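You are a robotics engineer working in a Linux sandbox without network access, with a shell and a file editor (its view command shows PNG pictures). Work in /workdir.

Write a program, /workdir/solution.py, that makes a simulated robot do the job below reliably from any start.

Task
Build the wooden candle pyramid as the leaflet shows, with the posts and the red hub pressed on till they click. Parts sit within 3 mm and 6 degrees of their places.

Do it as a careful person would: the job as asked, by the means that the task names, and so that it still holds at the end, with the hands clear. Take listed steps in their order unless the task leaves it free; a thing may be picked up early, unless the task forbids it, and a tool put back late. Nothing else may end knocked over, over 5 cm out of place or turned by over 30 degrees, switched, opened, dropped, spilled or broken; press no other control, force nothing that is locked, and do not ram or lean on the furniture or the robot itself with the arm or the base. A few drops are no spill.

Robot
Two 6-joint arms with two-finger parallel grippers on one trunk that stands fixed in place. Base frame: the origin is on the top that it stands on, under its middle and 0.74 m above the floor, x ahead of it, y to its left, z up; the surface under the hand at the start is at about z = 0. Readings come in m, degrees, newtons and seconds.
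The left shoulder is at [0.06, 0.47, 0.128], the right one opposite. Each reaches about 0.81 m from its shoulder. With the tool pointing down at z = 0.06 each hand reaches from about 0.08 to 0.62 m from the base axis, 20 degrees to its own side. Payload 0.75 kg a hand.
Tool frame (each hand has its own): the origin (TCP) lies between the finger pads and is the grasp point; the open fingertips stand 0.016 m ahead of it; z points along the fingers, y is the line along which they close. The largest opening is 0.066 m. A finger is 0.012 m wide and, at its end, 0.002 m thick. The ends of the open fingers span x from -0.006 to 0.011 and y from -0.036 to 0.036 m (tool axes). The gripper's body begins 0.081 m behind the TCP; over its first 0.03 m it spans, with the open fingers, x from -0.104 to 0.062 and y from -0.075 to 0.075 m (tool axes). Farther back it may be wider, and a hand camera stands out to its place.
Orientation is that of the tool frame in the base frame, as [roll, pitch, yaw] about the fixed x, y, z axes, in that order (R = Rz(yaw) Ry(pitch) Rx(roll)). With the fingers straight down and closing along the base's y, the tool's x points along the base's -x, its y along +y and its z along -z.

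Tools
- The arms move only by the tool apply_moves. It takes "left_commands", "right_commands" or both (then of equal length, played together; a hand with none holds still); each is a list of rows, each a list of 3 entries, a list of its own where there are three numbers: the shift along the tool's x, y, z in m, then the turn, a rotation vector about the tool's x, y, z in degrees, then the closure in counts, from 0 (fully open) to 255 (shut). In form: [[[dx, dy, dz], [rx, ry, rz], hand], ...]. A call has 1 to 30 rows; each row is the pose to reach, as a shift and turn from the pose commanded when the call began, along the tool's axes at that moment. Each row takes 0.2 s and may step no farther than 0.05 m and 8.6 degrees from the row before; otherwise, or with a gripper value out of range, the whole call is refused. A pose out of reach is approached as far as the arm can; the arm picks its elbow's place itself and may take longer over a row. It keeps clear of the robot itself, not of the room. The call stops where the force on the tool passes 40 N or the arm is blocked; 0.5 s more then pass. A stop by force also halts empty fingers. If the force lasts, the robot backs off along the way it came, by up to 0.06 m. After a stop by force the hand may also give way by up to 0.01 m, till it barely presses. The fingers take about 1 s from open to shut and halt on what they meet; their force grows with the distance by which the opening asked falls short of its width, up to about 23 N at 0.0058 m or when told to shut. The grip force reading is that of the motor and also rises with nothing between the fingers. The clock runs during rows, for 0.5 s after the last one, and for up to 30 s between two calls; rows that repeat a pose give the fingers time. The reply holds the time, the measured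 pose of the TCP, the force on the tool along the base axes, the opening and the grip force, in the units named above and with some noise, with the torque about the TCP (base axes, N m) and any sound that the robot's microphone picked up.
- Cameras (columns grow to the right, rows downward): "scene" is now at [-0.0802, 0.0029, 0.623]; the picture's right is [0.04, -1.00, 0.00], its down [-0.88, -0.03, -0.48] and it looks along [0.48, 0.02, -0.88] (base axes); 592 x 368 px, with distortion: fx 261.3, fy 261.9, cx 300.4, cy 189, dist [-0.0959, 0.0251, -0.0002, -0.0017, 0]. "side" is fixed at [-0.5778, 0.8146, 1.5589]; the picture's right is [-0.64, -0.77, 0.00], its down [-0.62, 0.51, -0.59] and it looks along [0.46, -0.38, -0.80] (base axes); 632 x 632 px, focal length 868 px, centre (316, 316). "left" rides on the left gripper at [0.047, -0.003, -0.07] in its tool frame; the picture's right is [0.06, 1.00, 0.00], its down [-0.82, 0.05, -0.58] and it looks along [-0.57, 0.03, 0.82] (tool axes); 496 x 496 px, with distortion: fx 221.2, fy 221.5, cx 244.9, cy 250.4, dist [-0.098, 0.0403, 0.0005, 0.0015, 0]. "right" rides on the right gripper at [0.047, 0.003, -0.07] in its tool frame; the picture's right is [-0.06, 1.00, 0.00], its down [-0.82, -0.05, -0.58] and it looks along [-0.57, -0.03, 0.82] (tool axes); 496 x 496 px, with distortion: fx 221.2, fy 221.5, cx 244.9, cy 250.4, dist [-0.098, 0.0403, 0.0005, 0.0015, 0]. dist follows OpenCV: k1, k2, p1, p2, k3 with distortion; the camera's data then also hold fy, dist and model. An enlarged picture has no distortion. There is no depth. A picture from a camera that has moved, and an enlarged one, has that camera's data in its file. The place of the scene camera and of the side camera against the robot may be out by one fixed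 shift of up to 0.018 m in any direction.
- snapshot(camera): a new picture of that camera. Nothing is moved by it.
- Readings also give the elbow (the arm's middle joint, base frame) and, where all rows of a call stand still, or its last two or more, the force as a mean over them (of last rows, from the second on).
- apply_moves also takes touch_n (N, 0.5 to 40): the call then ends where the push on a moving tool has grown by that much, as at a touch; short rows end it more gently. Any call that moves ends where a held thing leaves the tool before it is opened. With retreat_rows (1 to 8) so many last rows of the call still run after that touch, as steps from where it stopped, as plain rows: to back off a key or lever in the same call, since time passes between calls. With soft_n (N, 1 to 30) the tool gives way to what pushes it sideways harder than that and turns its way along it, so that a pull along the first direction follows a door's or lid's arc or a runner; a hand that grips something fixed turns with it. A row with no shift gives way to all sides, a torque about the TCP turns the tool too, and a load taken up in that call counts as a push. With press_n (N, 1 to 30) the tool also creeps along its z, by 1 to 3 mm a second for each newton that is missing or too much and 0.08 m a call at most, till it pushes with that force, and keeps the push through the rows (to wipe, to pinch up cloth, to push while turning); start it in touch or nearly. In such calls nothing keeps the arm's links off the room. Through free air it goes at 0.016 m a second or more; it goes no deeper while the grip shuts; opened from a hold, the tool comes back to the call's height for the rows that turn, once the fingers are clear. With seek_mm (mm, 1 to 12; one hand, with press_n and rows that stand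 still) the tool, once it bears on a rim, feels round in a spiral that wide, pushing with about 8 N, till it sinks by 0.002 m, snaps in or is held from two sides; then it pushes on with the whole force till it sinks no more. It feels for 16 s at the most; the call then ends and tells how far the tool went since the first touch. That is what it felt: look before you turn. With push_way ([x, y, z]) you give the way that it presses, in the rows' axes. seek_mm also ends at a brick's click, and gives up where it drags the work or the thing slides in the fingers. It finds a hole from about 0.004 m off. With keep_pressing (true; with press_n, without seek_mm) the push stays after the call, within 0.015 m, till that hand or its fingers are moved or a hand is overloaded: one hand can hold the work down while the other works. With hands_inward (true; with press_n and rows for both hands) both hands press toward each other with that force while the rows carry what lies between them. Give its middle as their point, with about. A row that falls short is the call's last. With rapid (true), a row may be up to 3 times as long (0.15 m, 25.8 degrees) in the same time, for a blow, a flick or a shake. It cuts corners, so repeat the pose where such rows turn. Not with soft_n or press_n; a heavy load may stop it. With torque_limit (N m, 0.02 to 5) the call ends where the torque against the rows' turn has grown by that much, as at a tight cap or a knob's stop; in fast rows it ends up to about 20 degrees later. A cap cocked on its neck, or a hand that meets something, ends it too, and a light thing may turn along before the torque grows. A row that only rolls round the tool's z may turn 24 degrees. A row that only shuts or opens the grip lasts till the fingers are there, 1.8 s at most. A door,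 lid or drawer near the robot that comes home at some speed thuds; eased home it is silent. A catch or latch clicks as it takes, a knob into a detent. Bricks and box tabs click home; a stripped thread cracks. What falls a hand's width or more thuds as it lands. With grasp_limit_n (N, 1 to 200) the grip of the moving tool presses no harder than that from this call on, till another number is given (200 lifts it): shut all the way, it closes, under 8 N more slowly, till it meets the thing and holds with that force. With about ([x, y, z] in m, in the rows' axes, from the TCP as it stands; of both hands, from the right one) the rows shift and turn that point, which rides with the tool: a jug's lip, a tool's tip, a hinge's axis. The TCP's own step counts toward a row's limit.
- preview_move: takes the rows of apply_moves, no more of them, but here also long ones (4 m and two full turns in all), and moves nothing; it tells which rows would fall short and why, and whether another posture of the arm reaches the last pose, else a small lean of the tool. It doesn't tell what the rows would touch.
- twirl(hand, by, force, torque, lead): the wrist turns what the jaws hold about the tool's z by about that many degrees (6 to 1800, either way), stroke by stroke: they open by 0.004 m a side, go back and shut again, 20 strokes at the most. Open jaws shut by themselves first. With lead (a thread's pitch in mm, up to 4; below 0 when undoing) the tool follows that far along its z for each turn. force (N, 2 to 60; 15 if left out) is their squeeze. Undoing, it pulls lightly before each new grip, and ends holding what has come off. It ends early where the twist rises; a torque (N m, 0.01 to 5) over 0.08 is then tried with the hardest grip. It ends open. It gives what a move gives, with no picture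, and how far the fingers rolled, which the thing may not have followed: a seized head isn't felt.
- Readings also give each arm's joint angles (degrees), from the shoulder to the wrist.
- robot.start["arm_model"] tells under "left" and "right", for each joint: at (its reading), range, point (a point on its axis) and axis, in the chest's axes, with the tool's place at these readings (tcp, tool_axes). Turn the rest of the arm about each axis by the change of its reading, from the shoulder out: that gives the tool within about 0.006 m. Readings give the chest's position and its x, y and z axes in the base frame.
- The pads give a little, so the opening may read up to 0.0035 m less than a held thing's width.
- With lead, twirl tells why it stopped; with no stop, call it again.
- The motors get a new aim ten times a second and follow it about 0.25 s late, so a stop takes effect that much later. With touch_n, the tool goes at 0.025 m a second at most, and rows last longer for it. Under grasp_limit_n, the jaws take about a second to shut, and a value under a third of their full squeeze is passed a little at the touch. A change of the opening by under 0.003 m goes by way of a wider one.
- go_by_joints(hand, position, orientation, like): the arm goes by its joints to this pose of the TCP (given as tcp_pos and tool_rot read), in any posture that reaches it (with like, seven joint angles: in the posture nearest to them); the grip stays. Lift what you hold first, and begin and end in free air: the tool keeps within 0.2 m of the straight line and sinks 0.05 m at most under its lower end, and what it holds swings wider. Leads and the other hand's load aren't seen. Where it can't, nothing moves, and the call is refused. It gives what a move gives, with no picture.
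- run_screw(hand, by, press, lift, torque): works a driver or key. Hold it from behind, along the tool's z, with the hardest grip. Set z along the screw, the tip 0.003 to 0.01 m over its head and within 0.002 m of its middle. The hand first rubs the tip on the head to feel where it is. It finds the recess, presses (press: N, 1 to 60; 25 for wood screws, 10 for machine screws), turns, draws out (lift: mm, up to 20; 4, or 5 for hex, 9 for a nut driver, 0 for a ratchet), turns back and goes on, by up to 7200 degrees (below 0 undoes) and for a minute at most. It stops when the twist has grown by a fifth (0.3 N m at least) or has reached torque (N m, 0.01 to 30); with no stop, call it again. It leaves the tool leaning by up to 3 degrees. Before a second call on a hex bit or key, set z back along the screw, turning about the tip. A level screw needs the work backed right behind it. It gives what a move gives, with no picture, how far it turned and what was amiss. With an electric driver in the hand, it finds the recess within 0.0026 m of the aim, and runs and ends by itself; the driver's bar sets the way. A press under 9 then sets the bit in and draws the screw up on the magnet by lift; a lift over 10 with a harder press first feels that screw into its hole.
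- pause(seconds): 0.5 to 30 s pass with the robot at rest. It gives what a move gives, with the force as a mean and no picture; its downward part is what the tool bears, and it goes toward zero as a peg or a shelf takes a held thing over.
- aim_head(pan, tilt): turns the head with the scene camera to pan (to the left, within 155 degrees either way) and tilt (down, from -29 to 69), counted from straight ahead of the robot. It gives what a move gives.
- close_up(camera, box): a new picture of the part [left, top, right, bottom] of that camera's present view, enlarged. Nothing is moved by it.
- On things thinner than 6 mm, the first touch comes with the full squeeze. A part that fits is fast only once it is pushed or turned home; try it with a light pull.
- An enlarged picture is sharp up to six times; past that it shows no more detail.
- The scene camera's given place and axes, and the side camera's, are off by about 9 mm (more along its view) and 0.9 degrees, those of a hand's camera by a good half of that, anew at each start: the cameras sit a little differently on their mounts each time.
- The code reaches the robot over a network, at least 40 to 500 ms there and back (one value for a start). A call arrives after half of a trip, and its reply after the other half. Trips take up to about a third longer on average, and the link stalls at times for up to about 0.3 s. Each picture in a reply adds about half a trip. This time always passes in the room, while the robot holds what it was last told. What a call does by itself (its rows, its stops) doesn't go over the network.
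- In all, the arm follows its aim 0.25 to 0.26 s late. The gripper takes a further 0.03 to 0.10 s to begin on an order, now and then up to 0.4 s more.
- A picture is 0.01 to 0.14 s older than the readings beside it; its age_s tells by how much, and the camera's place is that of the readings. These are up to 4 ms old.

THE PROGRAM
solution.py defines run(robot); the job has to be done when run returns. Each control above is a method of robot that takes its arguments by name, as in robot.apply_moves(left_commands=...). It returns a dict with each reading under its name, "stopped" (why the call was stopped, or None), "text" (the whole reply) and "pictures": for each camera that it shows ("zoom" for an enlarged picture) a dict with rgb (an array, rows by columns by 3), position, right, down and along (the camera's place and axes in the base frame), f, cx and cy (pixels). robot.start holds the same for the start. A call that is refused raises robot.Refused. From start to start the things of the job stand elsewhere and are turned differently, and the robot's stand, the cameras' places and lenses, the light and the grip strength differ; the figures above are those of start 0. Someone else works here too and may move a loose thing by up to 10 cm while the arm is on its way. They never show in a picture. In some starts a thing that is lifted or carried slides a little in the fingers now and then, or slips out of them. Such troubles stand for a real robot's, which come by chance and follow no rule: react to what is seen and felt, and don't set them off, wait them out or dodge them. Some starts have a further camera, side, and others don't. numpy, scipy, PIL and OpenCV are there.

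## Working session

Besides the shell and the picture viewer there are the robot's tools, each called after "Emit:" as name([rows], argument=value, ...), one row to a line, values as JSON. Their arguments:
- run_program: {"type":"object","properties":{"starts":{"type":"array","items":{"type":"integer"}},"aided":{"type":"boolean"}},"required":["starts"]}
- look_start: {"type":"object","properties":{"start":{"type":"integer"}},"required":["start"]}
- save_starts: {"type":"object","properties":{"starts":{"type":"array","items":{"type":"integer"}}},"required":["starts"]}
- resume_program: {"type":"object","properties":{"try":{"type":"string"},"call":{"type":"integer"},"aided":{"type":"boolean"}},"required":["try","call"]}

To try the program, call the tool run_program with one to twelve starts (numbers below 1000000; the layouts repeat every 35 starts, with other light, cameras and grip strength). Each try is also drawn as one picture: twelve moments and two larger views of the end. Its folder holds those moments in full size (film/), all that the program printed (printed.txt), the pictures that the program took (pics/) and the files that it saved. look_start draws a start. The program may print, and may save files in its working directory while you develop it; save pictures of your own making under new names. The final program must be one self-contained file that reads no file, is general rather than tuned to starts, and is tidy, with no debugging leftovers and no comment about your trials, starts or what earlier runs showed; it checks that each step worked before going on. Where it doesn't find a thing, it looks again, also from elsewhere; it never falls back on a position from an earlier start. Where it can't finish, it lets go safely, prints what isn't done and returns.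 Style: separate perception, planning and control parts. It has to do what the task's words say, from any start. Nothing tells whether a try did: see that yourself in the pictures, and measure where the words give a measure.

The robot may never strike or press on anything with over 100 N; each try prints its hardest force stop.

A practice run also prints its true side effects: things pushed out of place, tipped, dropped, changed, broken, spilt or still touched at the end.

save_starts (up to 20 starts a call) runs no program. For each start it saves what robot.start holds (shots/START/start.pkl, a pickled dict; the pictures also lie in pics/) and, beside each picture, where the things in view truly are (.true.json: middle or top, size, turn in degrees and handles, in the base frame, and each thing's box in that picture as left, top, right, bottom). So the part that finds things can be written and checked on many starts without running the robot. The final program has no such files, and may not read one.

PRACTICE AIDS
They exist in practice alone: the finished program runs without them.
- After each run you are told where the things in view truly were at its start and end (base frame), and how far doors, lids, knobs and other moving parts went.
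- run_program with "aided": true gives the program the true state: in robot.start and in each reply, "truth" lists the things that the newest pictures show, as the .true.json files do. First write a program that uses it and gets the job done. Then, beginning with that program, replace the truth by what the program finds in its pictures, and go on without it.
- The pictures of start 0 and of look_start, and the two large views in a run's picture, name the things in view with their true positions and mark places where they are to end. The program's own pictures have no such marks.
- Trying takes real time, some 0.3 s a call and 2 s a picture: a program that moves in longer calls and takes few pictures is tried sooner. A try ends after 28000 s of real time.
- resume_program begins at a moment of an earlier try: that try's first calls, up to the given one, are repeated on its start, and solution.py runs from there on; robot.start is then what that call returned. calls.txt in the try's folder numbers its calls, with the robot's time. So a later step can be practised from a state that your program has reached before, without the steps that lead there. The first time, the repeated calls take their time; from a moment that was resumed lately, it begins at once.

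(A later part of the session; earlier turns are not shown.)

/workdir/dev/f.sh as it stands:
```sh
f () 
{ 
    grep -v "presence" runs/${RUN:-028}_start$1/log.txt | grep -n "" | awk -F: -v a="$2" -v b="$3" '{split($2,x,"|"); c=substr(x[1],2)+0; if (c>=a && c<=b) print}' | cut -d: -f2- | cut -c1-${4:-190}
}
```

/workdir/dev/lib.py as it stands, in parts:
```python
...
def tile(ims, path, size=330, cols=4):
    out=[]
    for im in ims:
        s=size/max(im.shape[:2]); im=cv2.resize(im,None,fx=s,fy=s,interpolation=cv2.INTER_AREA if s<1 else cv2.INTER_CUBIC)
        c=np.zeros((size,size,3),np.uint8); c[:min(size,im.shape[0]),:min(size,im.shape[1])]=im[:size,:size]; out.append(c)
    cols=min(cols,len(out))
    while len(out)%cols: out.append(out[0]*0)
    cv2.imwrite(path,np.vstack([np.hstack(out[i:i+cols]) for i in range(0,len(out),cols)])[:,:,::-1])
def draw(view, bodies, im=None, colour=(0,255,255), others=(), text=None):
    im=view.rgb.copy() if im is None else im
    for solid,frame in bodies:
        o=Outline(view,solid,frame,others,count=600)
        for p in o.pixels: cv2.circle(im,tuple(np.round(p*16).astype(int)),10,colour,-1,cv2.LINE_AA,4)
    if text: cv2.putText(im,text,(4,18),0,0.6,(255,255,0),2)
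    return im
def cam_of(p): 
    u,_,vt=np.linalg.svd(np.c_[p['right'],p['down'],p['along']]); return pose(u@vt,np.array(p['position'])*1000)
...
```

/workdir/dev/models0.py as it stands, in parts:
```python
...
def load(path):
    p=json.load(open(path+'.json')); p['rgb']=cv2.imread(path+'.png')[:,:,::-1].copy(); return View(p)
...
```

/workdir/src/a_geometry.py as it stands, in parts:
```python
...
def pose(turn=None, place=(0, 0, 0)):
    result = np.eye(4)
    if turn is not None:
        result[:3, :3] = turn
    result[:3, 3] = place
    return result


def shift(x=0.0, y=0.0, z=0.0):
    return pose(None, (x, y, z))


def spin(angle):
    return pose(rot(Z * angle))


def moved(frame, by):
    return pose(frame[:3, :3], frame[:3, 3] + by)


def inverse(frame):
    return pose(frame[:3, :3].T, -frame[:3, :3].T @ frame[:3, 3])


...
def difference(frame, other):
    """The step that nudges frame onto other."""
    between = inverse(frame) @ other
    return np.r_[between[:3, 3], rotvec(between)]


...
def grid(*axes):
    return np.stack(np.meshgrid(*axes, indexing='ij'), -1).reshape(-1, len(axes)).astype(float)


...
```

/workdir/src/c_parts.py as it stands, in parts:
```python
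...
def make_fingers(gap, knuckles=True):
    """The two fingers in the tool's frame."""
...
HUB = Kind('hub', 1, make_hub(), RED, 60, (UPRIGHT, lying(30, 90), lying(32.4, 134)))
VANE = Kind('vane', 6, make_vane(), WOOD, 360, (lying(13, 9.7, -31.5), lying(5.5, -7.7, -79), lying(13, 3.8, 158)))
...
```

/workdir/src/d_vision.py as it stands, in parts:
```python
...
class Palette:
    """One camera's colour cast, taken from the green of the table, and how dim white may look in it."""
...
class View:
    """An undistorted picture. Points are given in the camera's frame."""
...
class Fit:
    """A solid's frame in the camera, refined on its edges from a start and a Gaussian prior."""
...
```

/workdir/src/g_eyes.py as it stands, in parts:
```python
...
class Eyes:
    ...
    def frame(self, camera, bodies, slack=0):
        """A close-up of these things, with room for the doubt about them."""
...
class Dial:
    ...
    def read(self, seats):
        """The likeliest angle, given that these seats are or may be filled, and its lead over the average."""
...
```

View /tmp/a.png

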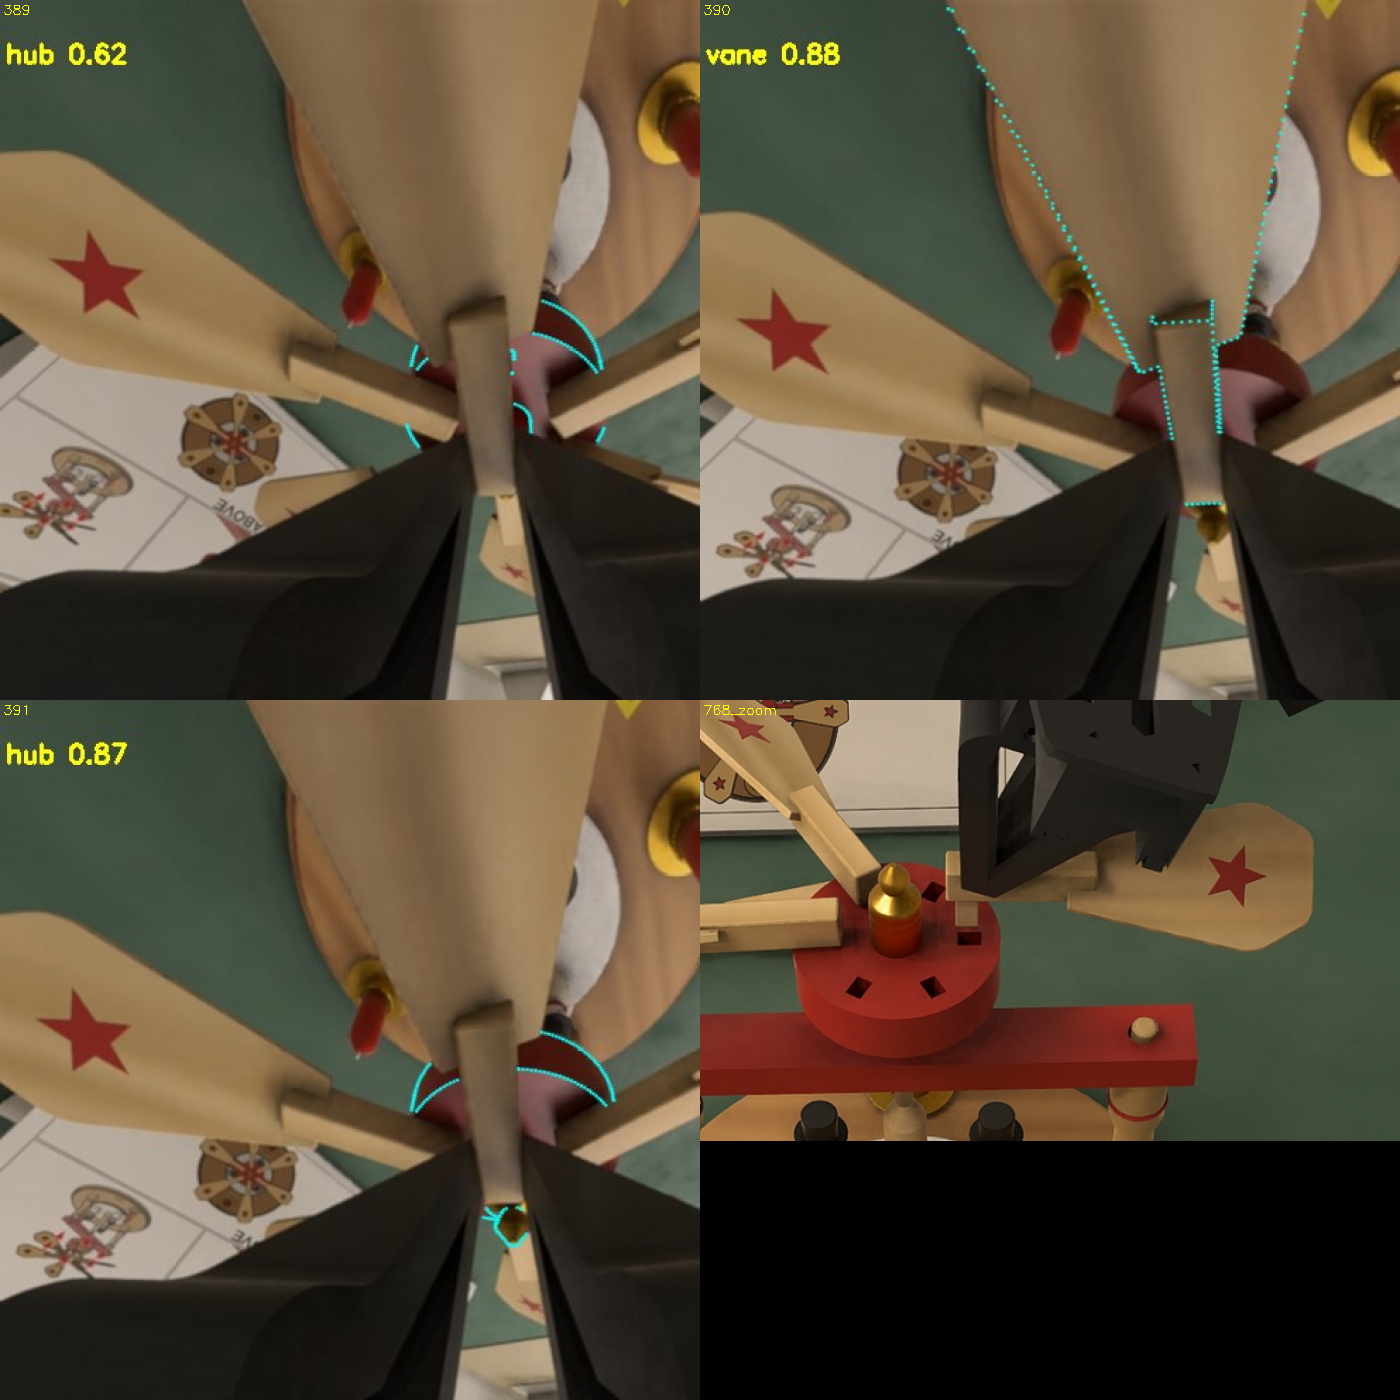

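```bash
cd /workdir; python - <<'E'
import glob,re,json,cv2,numpy as np
P='runs/030_start44/'
z=sorted(glob.glob(P+'pics/*_zoom.png'),key=lambda s:int(s.split('/')[-1].split('_')[0]))
calls=[int(l.split()[0]) for l in open(P+'calls.txt') if 'close_up' in l]
print(len(z),len(calls))
m=dict(zip(calls,z)); ims=[]
for c in (694,701,921,1124):
    print(c,m[c],json.load(open(m[c][:-4]+'.json')))
    im=cv2.imread(m[c]); ims.append(cv2.resize(im[100:300,60:320],None,fx=3,fy=3,interpolation=cv2.INTER_CUBIC))
cv2.imwrite('/tmp/a.png',np.vstack([np.hstack(ims[:2]),np.hstack(ims[2:])]))
E
. dev/f.sh; export RUN=030; f 44 690 704 200; cat dev/lib.py | head -40
```

```text
414 414
694 runs/030_start44/pics/752_zoom.png {'position': [-0.083, -0.0001, 0.6207], 'right': [-0.0013, -1.0, 0.0], 'down': [-0.8916, 0.0011, -0.4529], 'along': [0.4529, -0.0006, -0.8916], 'f': 1739.1, 'cx': 210.6, 'cy': 747.9, 'age_s': 0.045}
701 runs/030_start44/pics/759_zoom.png {'position': [-0.083, -0.0001, 0.6207], 'right': [-0.0013, -1.0, 0.0], 'down': [-0.8916, 0.0011, -0.4529], 'along': [0.4529, -0.0006, -0.8916], 'f': 1750.5, 'cx': 213.0, 'cy': 751.6, 'age_s': 0.047}
921 runs/030_start44/pics/985_zoom.png {'position': [-0.083, -0.0001, 0.6207], 'right': [-0.0013, -1.0, 0.0], 'down': [-0.8916, 0.0011, -0.4529], 'along': [0.4529, -0.0006, -0.8916], 'f': 1755.5, 'cx': 212.7, 'cy': 728.8, 'age_s': 0.039}
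1124 runs/030_start44/pics/1192_zoom.png {'position': [-0.083, -0.0001, 0.6207], 'right': [-0.0013, -1.0, 0.0], 'down': [-0.8916, 0.0011, -0.4529], 'along': [0.4529, -0.0006, -0.8916], 'f': 1740.6, 'cx': 216.6, 'cy': 724.2, 'age_s': 0.035}
[690|1241]   glide off by [-0.49  0.72 -0.1 ] [-0.13  1.21 26.56 -0.02 -0.66  0.55] F [-5.3 -8.  -3. ] gap 7.9 q [ 58.  27.  56.   4.  78. -33.]
[691|1241]   fit 290 right vane ok sup 0.90 n 119 sur 0.3 [ 0.   -0.08  0.08 -0.04  0.18  0.23]
[691|1241]   fit 291 right hub ok sup 0.85 n 236 sur 0.6 [-0.28 -0.57 -0.1   0.06 -0.02 -0.17]
[691|1241]   turned hub by -0.2 lead 347
[692|1246]     approach off by [ 0.17 -0.28 -0.03] joints [-0.03 -0.17  0.34  0.03 -0.4  -0.14] drag [ 1.   -1.    1.   -0.22 -1.   -1.  ] 
[693|1246]   fit 292 right vane ok sup 0.87 n 121 sur 0.2 [ 0.01  0.03 -0.    0.11 -0.04 -0.  ]
[693|1246]   fit 293 right hub ok sup 0.79 n 224 sur 0.8 [-0.02 -0.3  -0.06  0.06  0.05  0.06]
[694|1246]   head says [ 0.12  0.23 -0.04  0.11 -0.07] 0.95/206 0.89/221
[695|1249]     approach off by [-0.38 -0.23  0.36] joints [ 0.02  0.02 -0.14 -0.13  0.23  0.  ] drag [ 1.   -1.    1.   -0.23 -1.   -1.  ] 
[695|1249]   lined up in 3 [-0.42 -0.26  0.34 -0.12  0.11  0.04] aside [-0.9  0. ]
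[696|1251]   stroke -10.8 [-0.39  0.01 12.81 -0.07 -0.7  -0.  ] F [5.2 7.5 6.5] gap 7.9 q [ 58.  27.  59.   4.  75. -32.]
[697|1253]   glide off by [ 0.25 -0.29 -0.54] [-0.11 -0.27 26.28 -0.05 -0.78 -0.03] F [-5.1 -7.9 -3.8] gap 7.9 q [ 58.  27.  56.   4.  78. -32.]
[698|1253]   fit 294 right vane ok sup 0.84 n 113 sur 0.2 [ 0.08 -0.02 -0.04 -0.17 -0.01  0.07]
[698|1253]   fit 295 right hub ok sup 0.83 n 236 sur 0.6 [-0.18 -0.57 -0.03  0.06 -0.01 -0.03]
[698|1253]   turned hub by -0.0 lead 317
[699|1257]     approach off by [-0.01 -0.45  0.38] joints [-0.08  0.14 -0.32  0.08  0.33  0.03] drag [ 1.   -1.    1.   -0.25 -1.   -1.  ] 
[700|1257]   fit 296 right vane ok sup 0.82 n 112 sur 0.1 [-0.02  0.02 -0.02 -0.02 -0.01 -0.02]
[700|1257]   fit 297 right hub ok sup 0.83 n 225 sur 0.3 [-0.09 -0.07 -0.09 -0.03  0.03 -0.03]
[701|1257]   head says [ 0.22  0.22 -0.07  0.18 -0.06] 0.95/206 0.89/222
[702|1261]     approach off by [-0.27 -0.57  0.38] joints [-0.07 -0.08  0.06  0.02 -0.    0.08] drag [ 1.   -1.    1.   -0.26 -1.   -1.  ] 
[703|1263]     approach off by [-0.05  0.02  0.24] joints [-0.06  0.03 -0.08  0.16  0.1  -0.13] drag [ 1.   -1.    1.   -0.26 -1.   -1.  ] 
[703|1263]   lined up in 4 [-0.06  0.08  0.24  0.12  0.02  0.1 ] aside [ 0.5 -0. ]
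[704|1264]   stroke -10.7 [ 0.88 -0.05 12.68  0.13 -0.7  -0.04] F [7.  9.2 4.1] gap 7.9 q [ 58.  27.  59.   4.  75. -32.]
import glob, pickle, time, sys, os, json
for _f in sorted(glob.glob('/workdir/src/*.py')):
    exec(compile(open(_f).read(), _f, 'exec'))
np.set_printoptions(precision=2, suppress=True, linewidth=200)
def tile(ims, path, size=330, cols=4):
    out=[]
    for im in ims:
        s=size/max(im.shape[:2]); im=cv2.resize(im,None,fx=s,fy=s,interpolation=cv2.INTER_AREA if s<1 else cv2.INTER_CUBIC)
        c=np.zeros((size,size,3),np.uint8); c[:min(size,im.shape[0]),:min(size,im.shape[1])]=im[:size,:size]; out.append(c)
    cols=min(cols,len(out))
    while len(out)%cols: out.append(out[0]*0)
    cv2.imwrite(path,np.vstack([np.hstack(out[i:i+cols]) for i in range(0,len(out),cols)])[:,:,::-1])
def draw(view, bodies, im=None, colour=(0,255,255), others=(), text=None):
    im=view.rgb.copy() if im is None else im
    for solid,frame in bodies:
        o=Outline(view,solid,frame,others,count=600)
        for p in o.pixels: cv2.circle(im,tuple(np.round(p*16).astype(int)),10,colour,-1,cv2.LINE_AA,4)
    if text: cv2.putText(im,text,(4,18),0,0.6,(255,255,0),2)
    return im
def cam_of(p): 
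    u,_,vt=np.linalg.svd(np.c_[p['right'],p['down'],p['along']]); return pose(u@vt,np.array(p['position'])*1000)
def tool_of(r,h): return pose(Rotation.from_euler('xyz',r[h+'_tool_rot'],degrees=True).as_matrix(),np.array(r[h+'_tcp_pos'])*1000)
def truth_of(i):
    T={}
    for c in ('scene','side','left','right'):
        p=f'/workdir/shots/{i}/pics/000_{c}.true.json'
        if os.path.exists(p):
            j=json.load(open(p)); j=j if isinstance(j,list) else j.get('things',j)
            for t in j: T[(t['name'],tuple(t['centre']))]=t
    return list(T.values())
```

View /tmp/a.png

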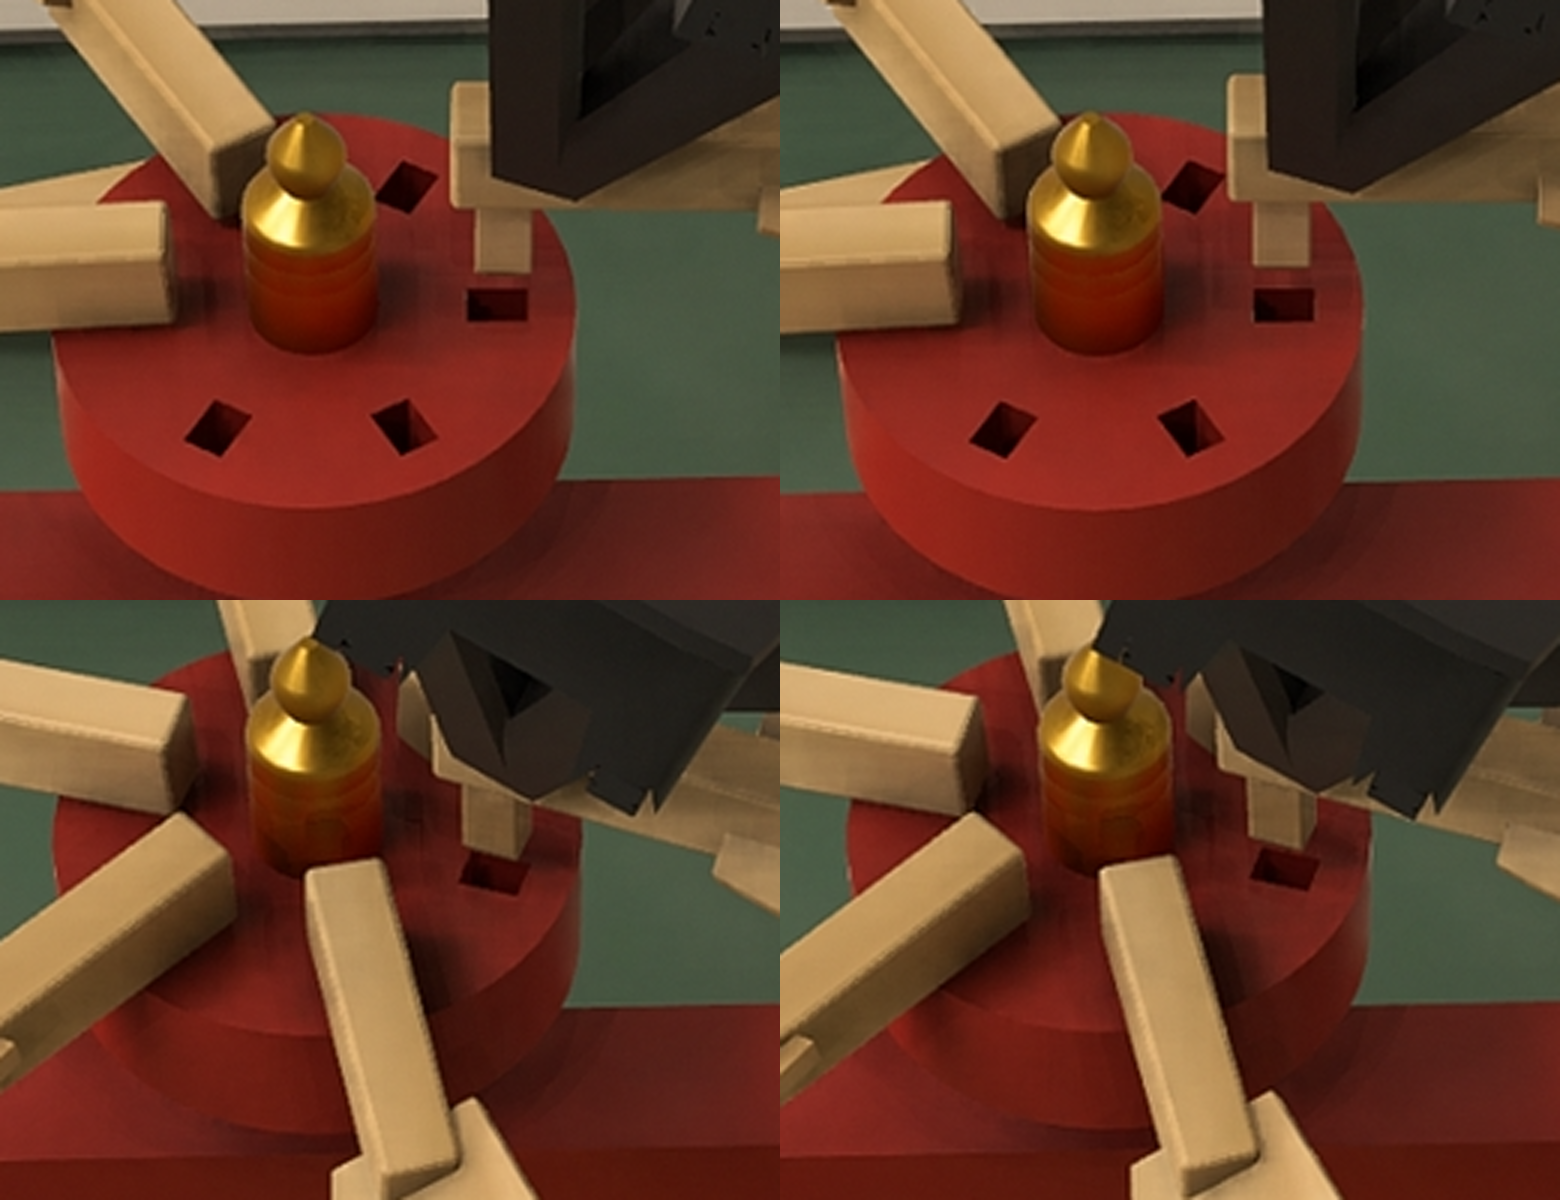

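```bash
cd /workdir; cat > dev/two.py <<'E'
"""free fits of held vane and hub in the hand's and the head's picture of one moment"""
exec(open('/workdir/dev/lib.py').read())
P='runs/030_start44/'
z=sorted(glob.glob(P+'pics/*_zoom.png'),key=lambda s:int(s.split('/')[-1].split('_')[0]))
calls=[int(l.split()[0]) for l in open(P+'calls.txt') if 'close_up' in l]
m=dict(zip(calls,z))
def pic(f):
    p=json.load(open(f[:-4]+'.json')); p['rgb']=cv2.imread(f)[:,:,::-1].copy(); return p
pal={n:Palette(pic(P+f'pics/000_{n}.png')['rgb'],3.5 if n!='scene' else 4.2) for n in ('scene','right')}
def free(view,solid,frame,others,sig,reach=14):
    best=None
    spread=np.diag(np.square(sig))
    for o in grid(*[np.arange(-reach,reach+1,7)]*2,[0]):
        f=Fit([(view,solid,others)],moved(frame,o),spread)
        if best is None or f.support*f.count**.3>best.support*best.count**.3: best=f
    for _ in range(3): best=Fit([(view,solid,others)],best.frame,spread)
    return best
ims=[]
hubw=shift(346.8,25,158)@spin(-91); vanew=hubw@shift(21,0,17.2+16.5)
for name,c in (('scene',694),('right',693)):
    p=pic(m[c]); v=View(p,pal[name]); eye=inverse(cam_of(p))
    ims.append(draw(v,[(HUB.solid,eye@hubw),(VANE.solid,eye@vanew)]))
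    if name=='right':
        pickle.dump((v,eye),open('/tmp/hand.pkl','wb')); continue
    h=free(v,HUB.solid,eye@hubw,[],(5,5,5,1,1,3))
    va=free(v,VANE.solid,h.frame@shift(21,0,17.2+16.5),[],(3,3,3,2,2,2),0)
    print(name,h.support,va.support,difference(h.frame@shift(21,0,17.2+16.5),va.frame))
    ims.append(draw(v,[(HUB.solid,h.frame),(VANE.solid,va.frame)]))
    ims.append(draw(v,[(HUB.solid,h.frame),(VANE.solid,h.frame@shift(21-.7,0,17.2+16.5))]))
tile(ims,'/tmp/a.png',800,2)
E
OMP_NUM_THREADS=1 python dev/two.py
```

```text
scene 0.6737741162319771 0.7519256778685556 [ 0.85  0.77  0.49 -0.87  0.89 -0.45]
```

View /tmp/a.png

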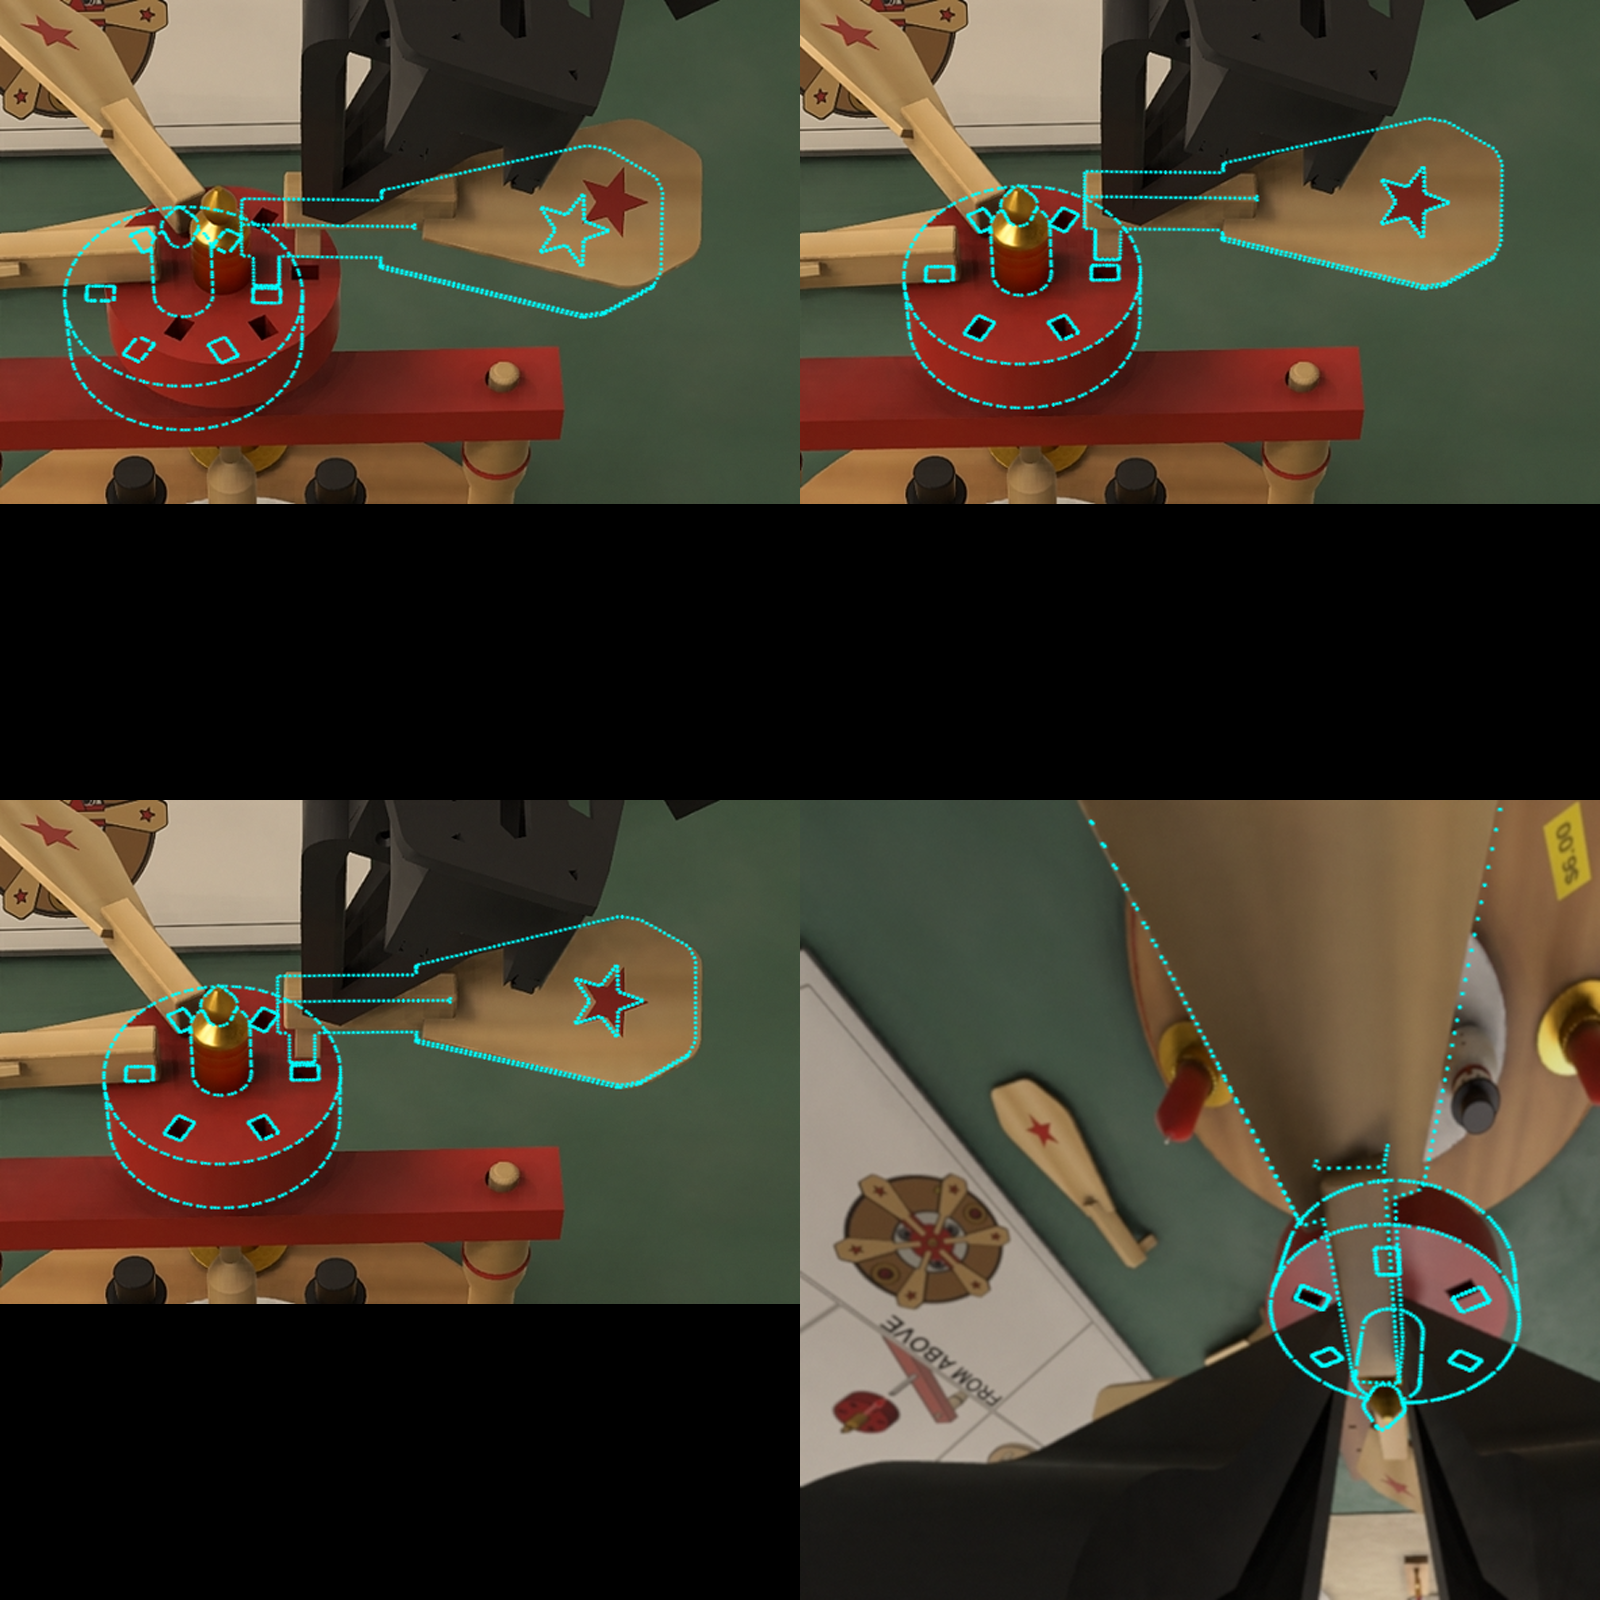

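```bash
cd /workdir; cat >> dev/two.py <<'E'
ims=[]
for c in (691,693,700,708):
    p=pic(m[c]); v=View(p,pal['right']); eye=inverse(cam_of(p))
    fing=[(make_fingers(7.9),inverse(pose(np.array([[-0.06,1,0],[-0.82,-0.05,-0.58],[-0.57,-0.03,0.82]]).T,(48.5,3,-66.5))))]
    fing=[(fing[0][0],pose(np.linalg.svd(fing[0][1][:3,:3])[0]@np.linalg.svd(fing[0][1][:3,:3])[2],fing[0][1][:3,3]))]
    up=26.5 if c==691 else 16.5
    va=free(v,VANE.solid,eye@hubw@shift(21,0,17.2+up),fing,(4,4,4,3,3,3),7)
    h=free(v,HUB.solid,va.frame@inverse(shift(21,0,17.2+up)),fing+[(VANE.solid,va.frame)],(4,4,4,2,2,3),0)
    print(c,h.support,va.support,difference(h.frame@shift(21,0,17.2+up),va.frame),'sig vane',np.sqrt(np.diag(np.linalg.inv(va.information+np.eye(6)/9))),'hub',np.sqrt(np.diag(np.linalg.inv(h.information+np.eye(6)/9))))
    im=draw(v,[(HUB.solid,h.frame)],others=fing+[(VANE.solid,va.frame)]); im=draw(v,[(VANE.solid,va.frame)],im,(255,255,0),others=fing)
    ims.append(im[180:480,200:496] if c!=693 else im)
tile(ims,'/tmp/a.png',800,2)
E
OMP_NUM_THREADS=1 python dev/two.py
```

```text
scene 0.6737741162319771 0.7519256778685556 [ 0.85  0.77  0.49 -0.87  0.89 -0.45]
691 0.6300940589068864 0.6652657876374685 [-0.36  0.09  0.9  -0.62  0.58  1.09] sig vane [0.94 0.3  1.26 1.63 1.05 0.43] hub [0.68 0.3  0.75 1.25 1.56 1.38]
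693 0.7625141113204904 0.6368511092609509 [ 0.18  1.45 -0.17 -1.66  0.11  0.28] sig vane [0.97 0.32 1.03 1.72 0.88 0.45] hub [0.54 0.26 0.8  0.83 1.51 1.48]
700 0.7421822894801782 0.6463088299462001 [-0.87  1.93  0.2  -2.09 -0.16  0.56] sig vane [0.92 0.32 1.02 1.67 0.88 0.44] hub [0.52 0.26 0.76 0.82 1.46 1.41]
708 0.7476006231682137 0.643014598937198 [-1.21  0.88  0.43 -1.7   0.08  0.47] sig vane [0.93 0.3  1.05 1.69 0.91 0.44] hub [0.52 0.26 0.76 0.81 1.47 1.35]
```

View /tmp/a.png

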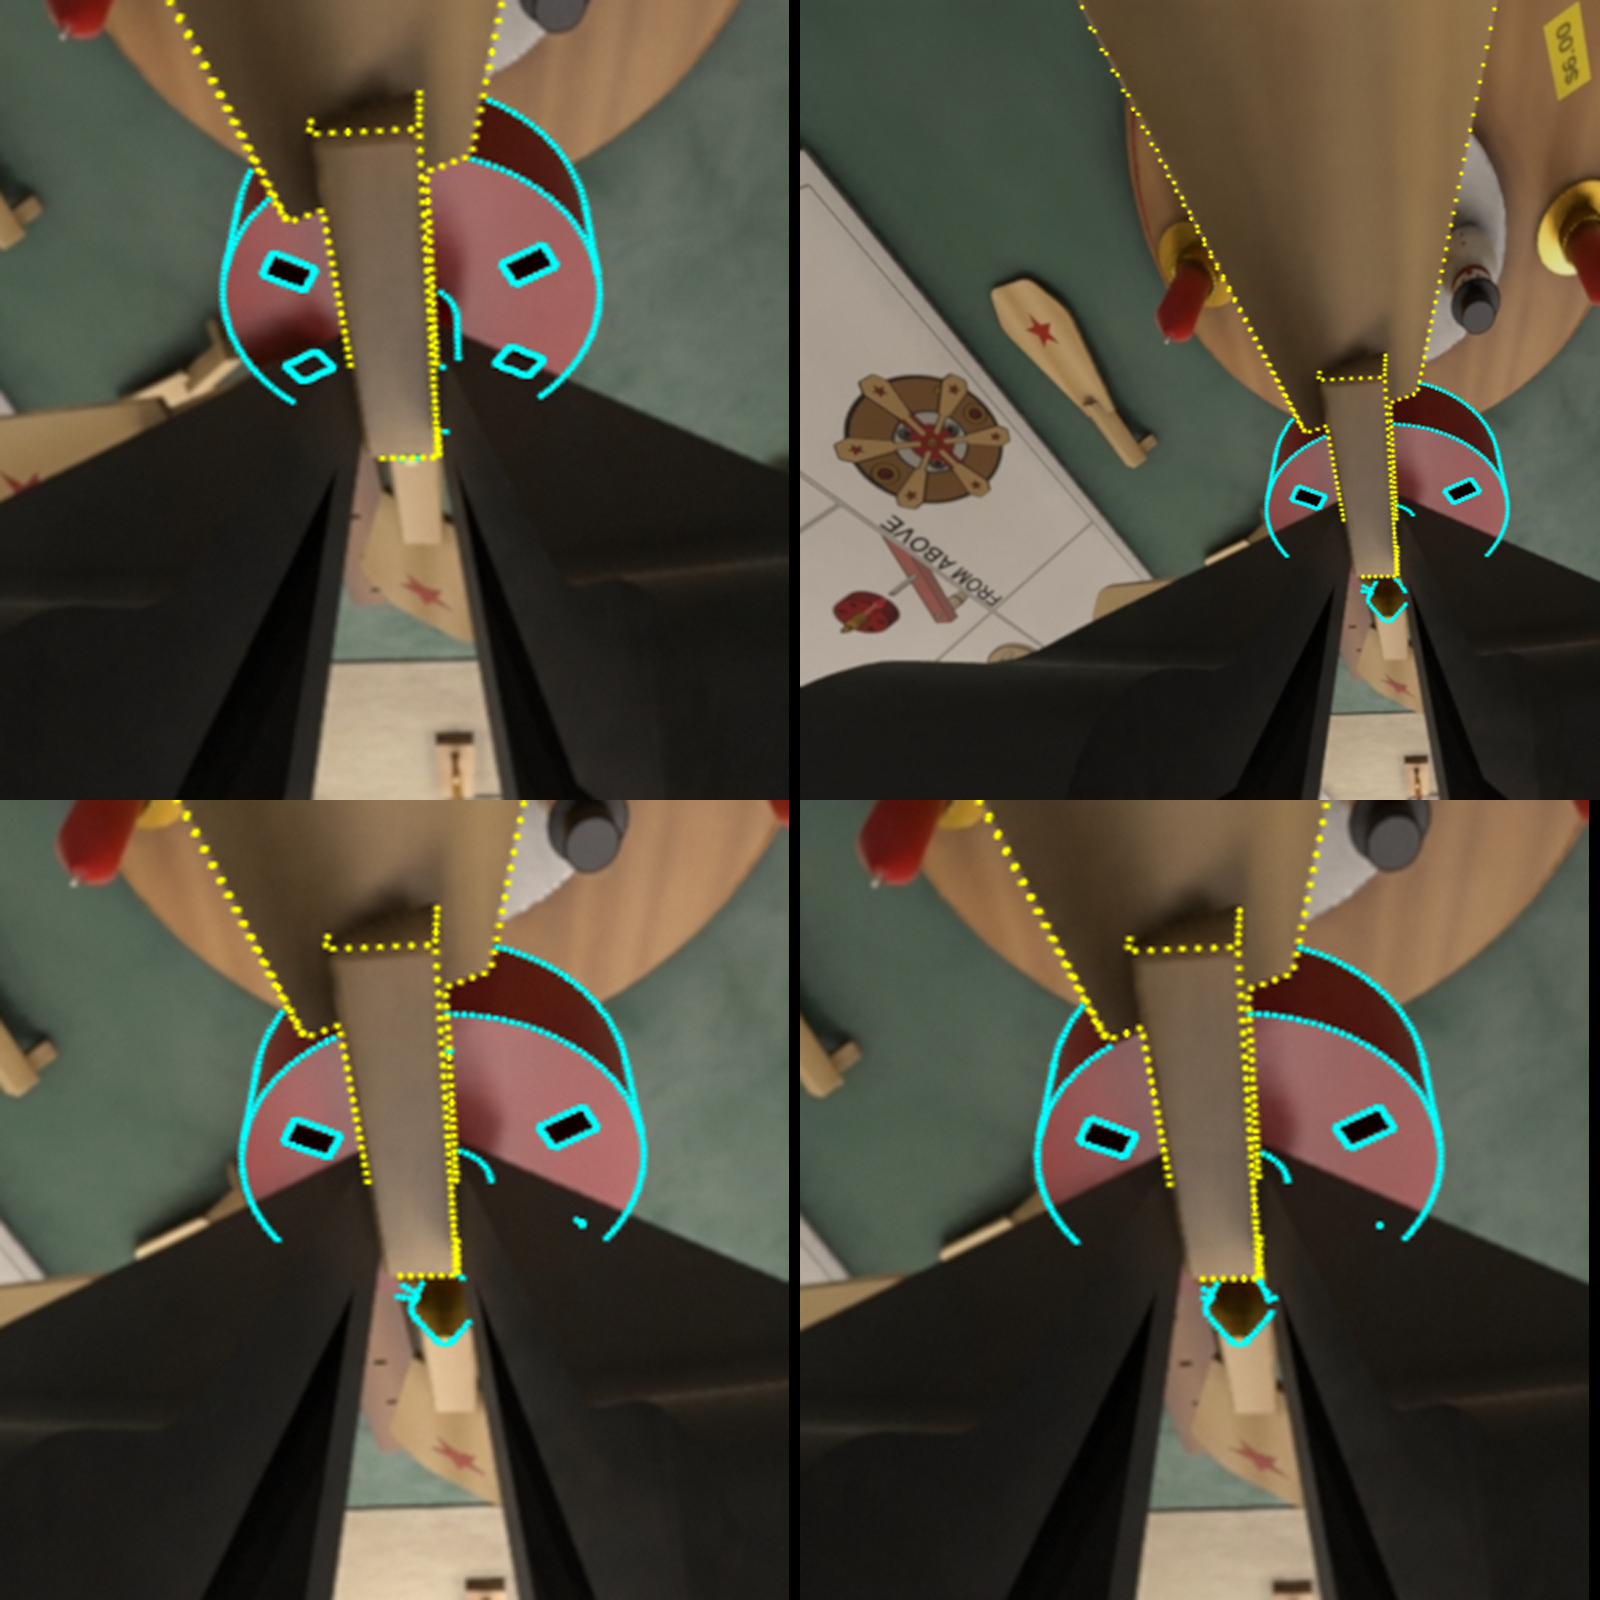

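```bash
cd /workdir; . dev/f.sh; export RUN=030; f 44 509 521 200; python dev/stats.py 030 | grep -v == | grep -i "44\|35" | head -40
```

```text
[509|890]   glide off by [-0.18  2.53  0.33] [ 1.47  3.8  25.37  0.66 -0.33  0.  ] F [ 1.9  1.2 -4.4] gap 13.0 q [ 44.  42.  65.  42.  57. -81.]
[510|890]   fit 215 right candle ok sup 0.96 n 155 sur 0.4 [-0.76  0.32  0.06  0.46  0.99 -0.01]
[510|890]   fit 216 right base ok sup 0.85 n 222 sur 0.3 [ 0.14  0.02  0.03 -0.01  0.01  0.04]
[511|893]     approach off by [-0.81  1.1  -0.63] joints [ 0.16 -0.17  0.36 -0.11 -0.28  0.17] drag [-0.58  1.    1.    1.   -1.   -1.  ] 
[512|893]   fit 217 right candle ok sup 0.85 n 159 sur 0.1 [-0.03  0.02  0.02  0.05  0.2  -0.  ]
[512|893]   fit 218 right base ok sup 0.85 n 218 sur 0.5 [-0.11  0.09 -0.05  0.02  0.02 -0.04]
[513|893]   head says [-0.01 -0.01  0.   -0.    0.  ] 0.93/239 0.19/18
[513|893]   lined up in 2 [ 0.29 -0.02 -1.05 -0.16  0.02 -0.  ] aside [-0.3  0.8]
[514|896]   stroke -9.4 [-0.02  2.09  5.81 -0.08  0.02 -0.  ] F [-0.7  1.1  3.4] gap 13.0 q [ 44.  43.  67.  44.  55. -85.]
[515|898]   stroke -7.8 [-0.2   2.09  0.08  0.15  0.02  0.  ] F [-2.9 -3.4  4.4] gap 13.0 q [ 43.  44.  68.  45.  54. -86.]
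[516|898]   fit 219 right candle ok sup 0.95 n 93 sur 0.2 [-0.01  0.01  0.02  0.05  0.23 -0.  ]
[516|898]   fit 220 right base ok sup 0.81 n 190 sur 0.6 [-0.07 -0.1  -0.06  0.04 -0.02 -0.04]
[520|904]   fit 221 right candle ok sup 0.91 n 160 sur 1.0 [ 1.08 -0.77 -0.58  0.58  1.55  0.03]
[520|904]   LEFT candle seated [ 0.97 -0.7  -0.56  0.58  1.55 -0.  ]
[520|904]   TRUTH [423.  25.  46.] -88.0 0 believed [430.1  26.3  16.3] yaw 118 tilt 1.8
[521|904] travel right to [ 399. -422.  373.] [  8.  -8.  72.   0. 100.   0.] room 24.0 25.0
   030_start44 61 (0.1,-0.3)>(2.7,-1.4,12.0) (-0.2,0.0)>(-0.6,0.8,7.4) 2
   030_start35 100 (-0.4,-0.3)>(1.3,-0.9,5.2) (0.9,-0.1)>(0.4,-1.6,5.4) (-0.8,0.3)>(1.2,0.6,6.6) (0.2,0.4)>(2.1,1.2,7.1) 8
   030_start35 229 (-0.1,-0.0)>(1.8,0.0,6.3) (0.1,0.6)>(-0.1,0.9,6.1) (-0.6,0.1)>(1.1,0.4,5.8) (0.8,-0.5)>(1.7,0.4,8.8) 8
   030_start44 100 (-0.2,-0.5)>(1.6,-0.4,6.8) (-0.4,-0.5)>(-0.9,0.1,3.1) 2
   030_start44 156 (0.8,0.6)>(2.2,1.0,7.2) (0.0,-0.5)>(-0.9,0.5,3.3) 2
   030_start35 411 (0.1,0.2)>(-0.1,0.2,8.2) (-0.4,-0.4)>(-0.9,-0.0,5.5) 2
   030_start44 281 (0.5,0.1)>(2.2,1.6,9.7) (0.5,-0.2)>(1.9,0.6,10.4) (0.1,-0.5)>(1.9,-0.0,10.4) (0.2,-0.2)>(2.1,1.6,10.0) 4
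   030_start44 322 (0.0,-0.5)>(0.4,-0.0,10.4) (-0.4,-0.0)>(0.0,0.1,10.6) (0.0,-0.3)>(0.8,1.0,10.7) (0.4,-0.5)>(0.8,0.9,10.7) 8
   030_start44 398 (-0.0,-0.4)>(1.2,-0.4,11.0) (-0.3,-0.2)>(-1.0,-0.2,10.8) (0.7,0.6)>(1.8,1.7,10.5) (-0.7,-0.0)>(-0.0,0.4,10.7) 8
   030_start44 475 (-0.8,0.3)>(1.6,0.6,11.1) (-0.5,0.4)>(0.0,0.3,10.9) (-0.2,0.4)>(1.7,1.4,11.1) (0.3,-0.0)>(-0.0,2.1,5.8) 4
   030_start51 235 (0.3,-0.0)>(1.2,0.0,9.9) (0.5,-0.4)>(0.8,-0.1,10.4) (0.0,0.3)>(1.8,0.4,5.3) 3
   lined [-0.1  0.1] [0.4 0.3] after [-0.1  0.1 44. ] [0.6 0.4 0.8] z sorted [43.6 44.  44.4 44.4 44.6 44.7 44.9 45.1]
   030_start44 562 (0.4,0.2)>(-0.1,0.0,11.8) (-0.2,-0.7)>(-0.2,-0.6,11.7) (0.5,0.0)>(1.1,0.7,7.1) 3
   030_start35 610 (0.0,-0.6)>(-1.6,-0.3,12.0) (-0.4,0.4)>(-1.4,1.4,5.2) 2
   030_start35 673 (-0.2,-0.0)>(-0.9,0.0,12.3) (0.2,0.5)>(-1.4,0.4,12.6) (0.5,0.7)>(0.7,0.8,6.7) 3
   030_start35 766 (-0.3,-0.6)>(-0.5,-0.2,12.0) (0.1,0.4)>(-0.8,0.5,12.3) (-0.1,0.5)>(0.5,0.5,5.2) 3
   030_start41 358 (0.4,0.3)>(-0.1,0.3,13.3) (0.0,0.5)>(-0.8,-0.6,6.8) 2
   030_start44 682 (-0.3,0.3)>(0.4,0.5,12.7) (-0.4,-0.3)>(-0.4,0.0,12.8) (-0.1,0.1)>(0.9,-0.1,12.7) (0.1,-0.1)>(0.8,0.8,12.5) 8
   030_start44 746 (-0.3,0.2)>(0.2,-0.1,13.1) (-0.0,-0.2)>(-0.6,-0.3,12.9) (-0.5,0.4)>(0.3,0.9,5.8) 3
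   030_start44 895 (0.1,-0.1)>(0.1,-0.1,12.9) (0.4,0.5)>(0.4,0.2,13.2) (0.5,0.5)>(1.1,0.2,12.8) (-0.2,-0.3)>(-0.1,0.7,13.1) 8
   030_start44 956 (0.2,-0.3)>(0.6,-0.1,13.2) (0.3,0.2)>(-0.2,-0.3,13.0) (-0.1,0.1)>(0.2,0.3,13.1) (0.8,-0.1)>(-0.1,0.0,13.2) 8
   030_start44 1025 (0.3,-0.2)>(0.6,-0.4,13.1) (-0.0,0.2)>(0.3,-0.2,13.3) (0.4,-0.2)>(1.3,-0.5,13.1) (-0.7,0.2)>(-0.3,0.7,13.0) 8
   030_start44 1094 (0.3,-0.4)>(-0.5,-0.1,13.2) (-0.2,0.5)>(-0.9,0.3,13.1) (-0.8,0.2)>(0.7,0.1,13.2) (0.2,0.3)>(0.2,1.3,6.6) 4
```

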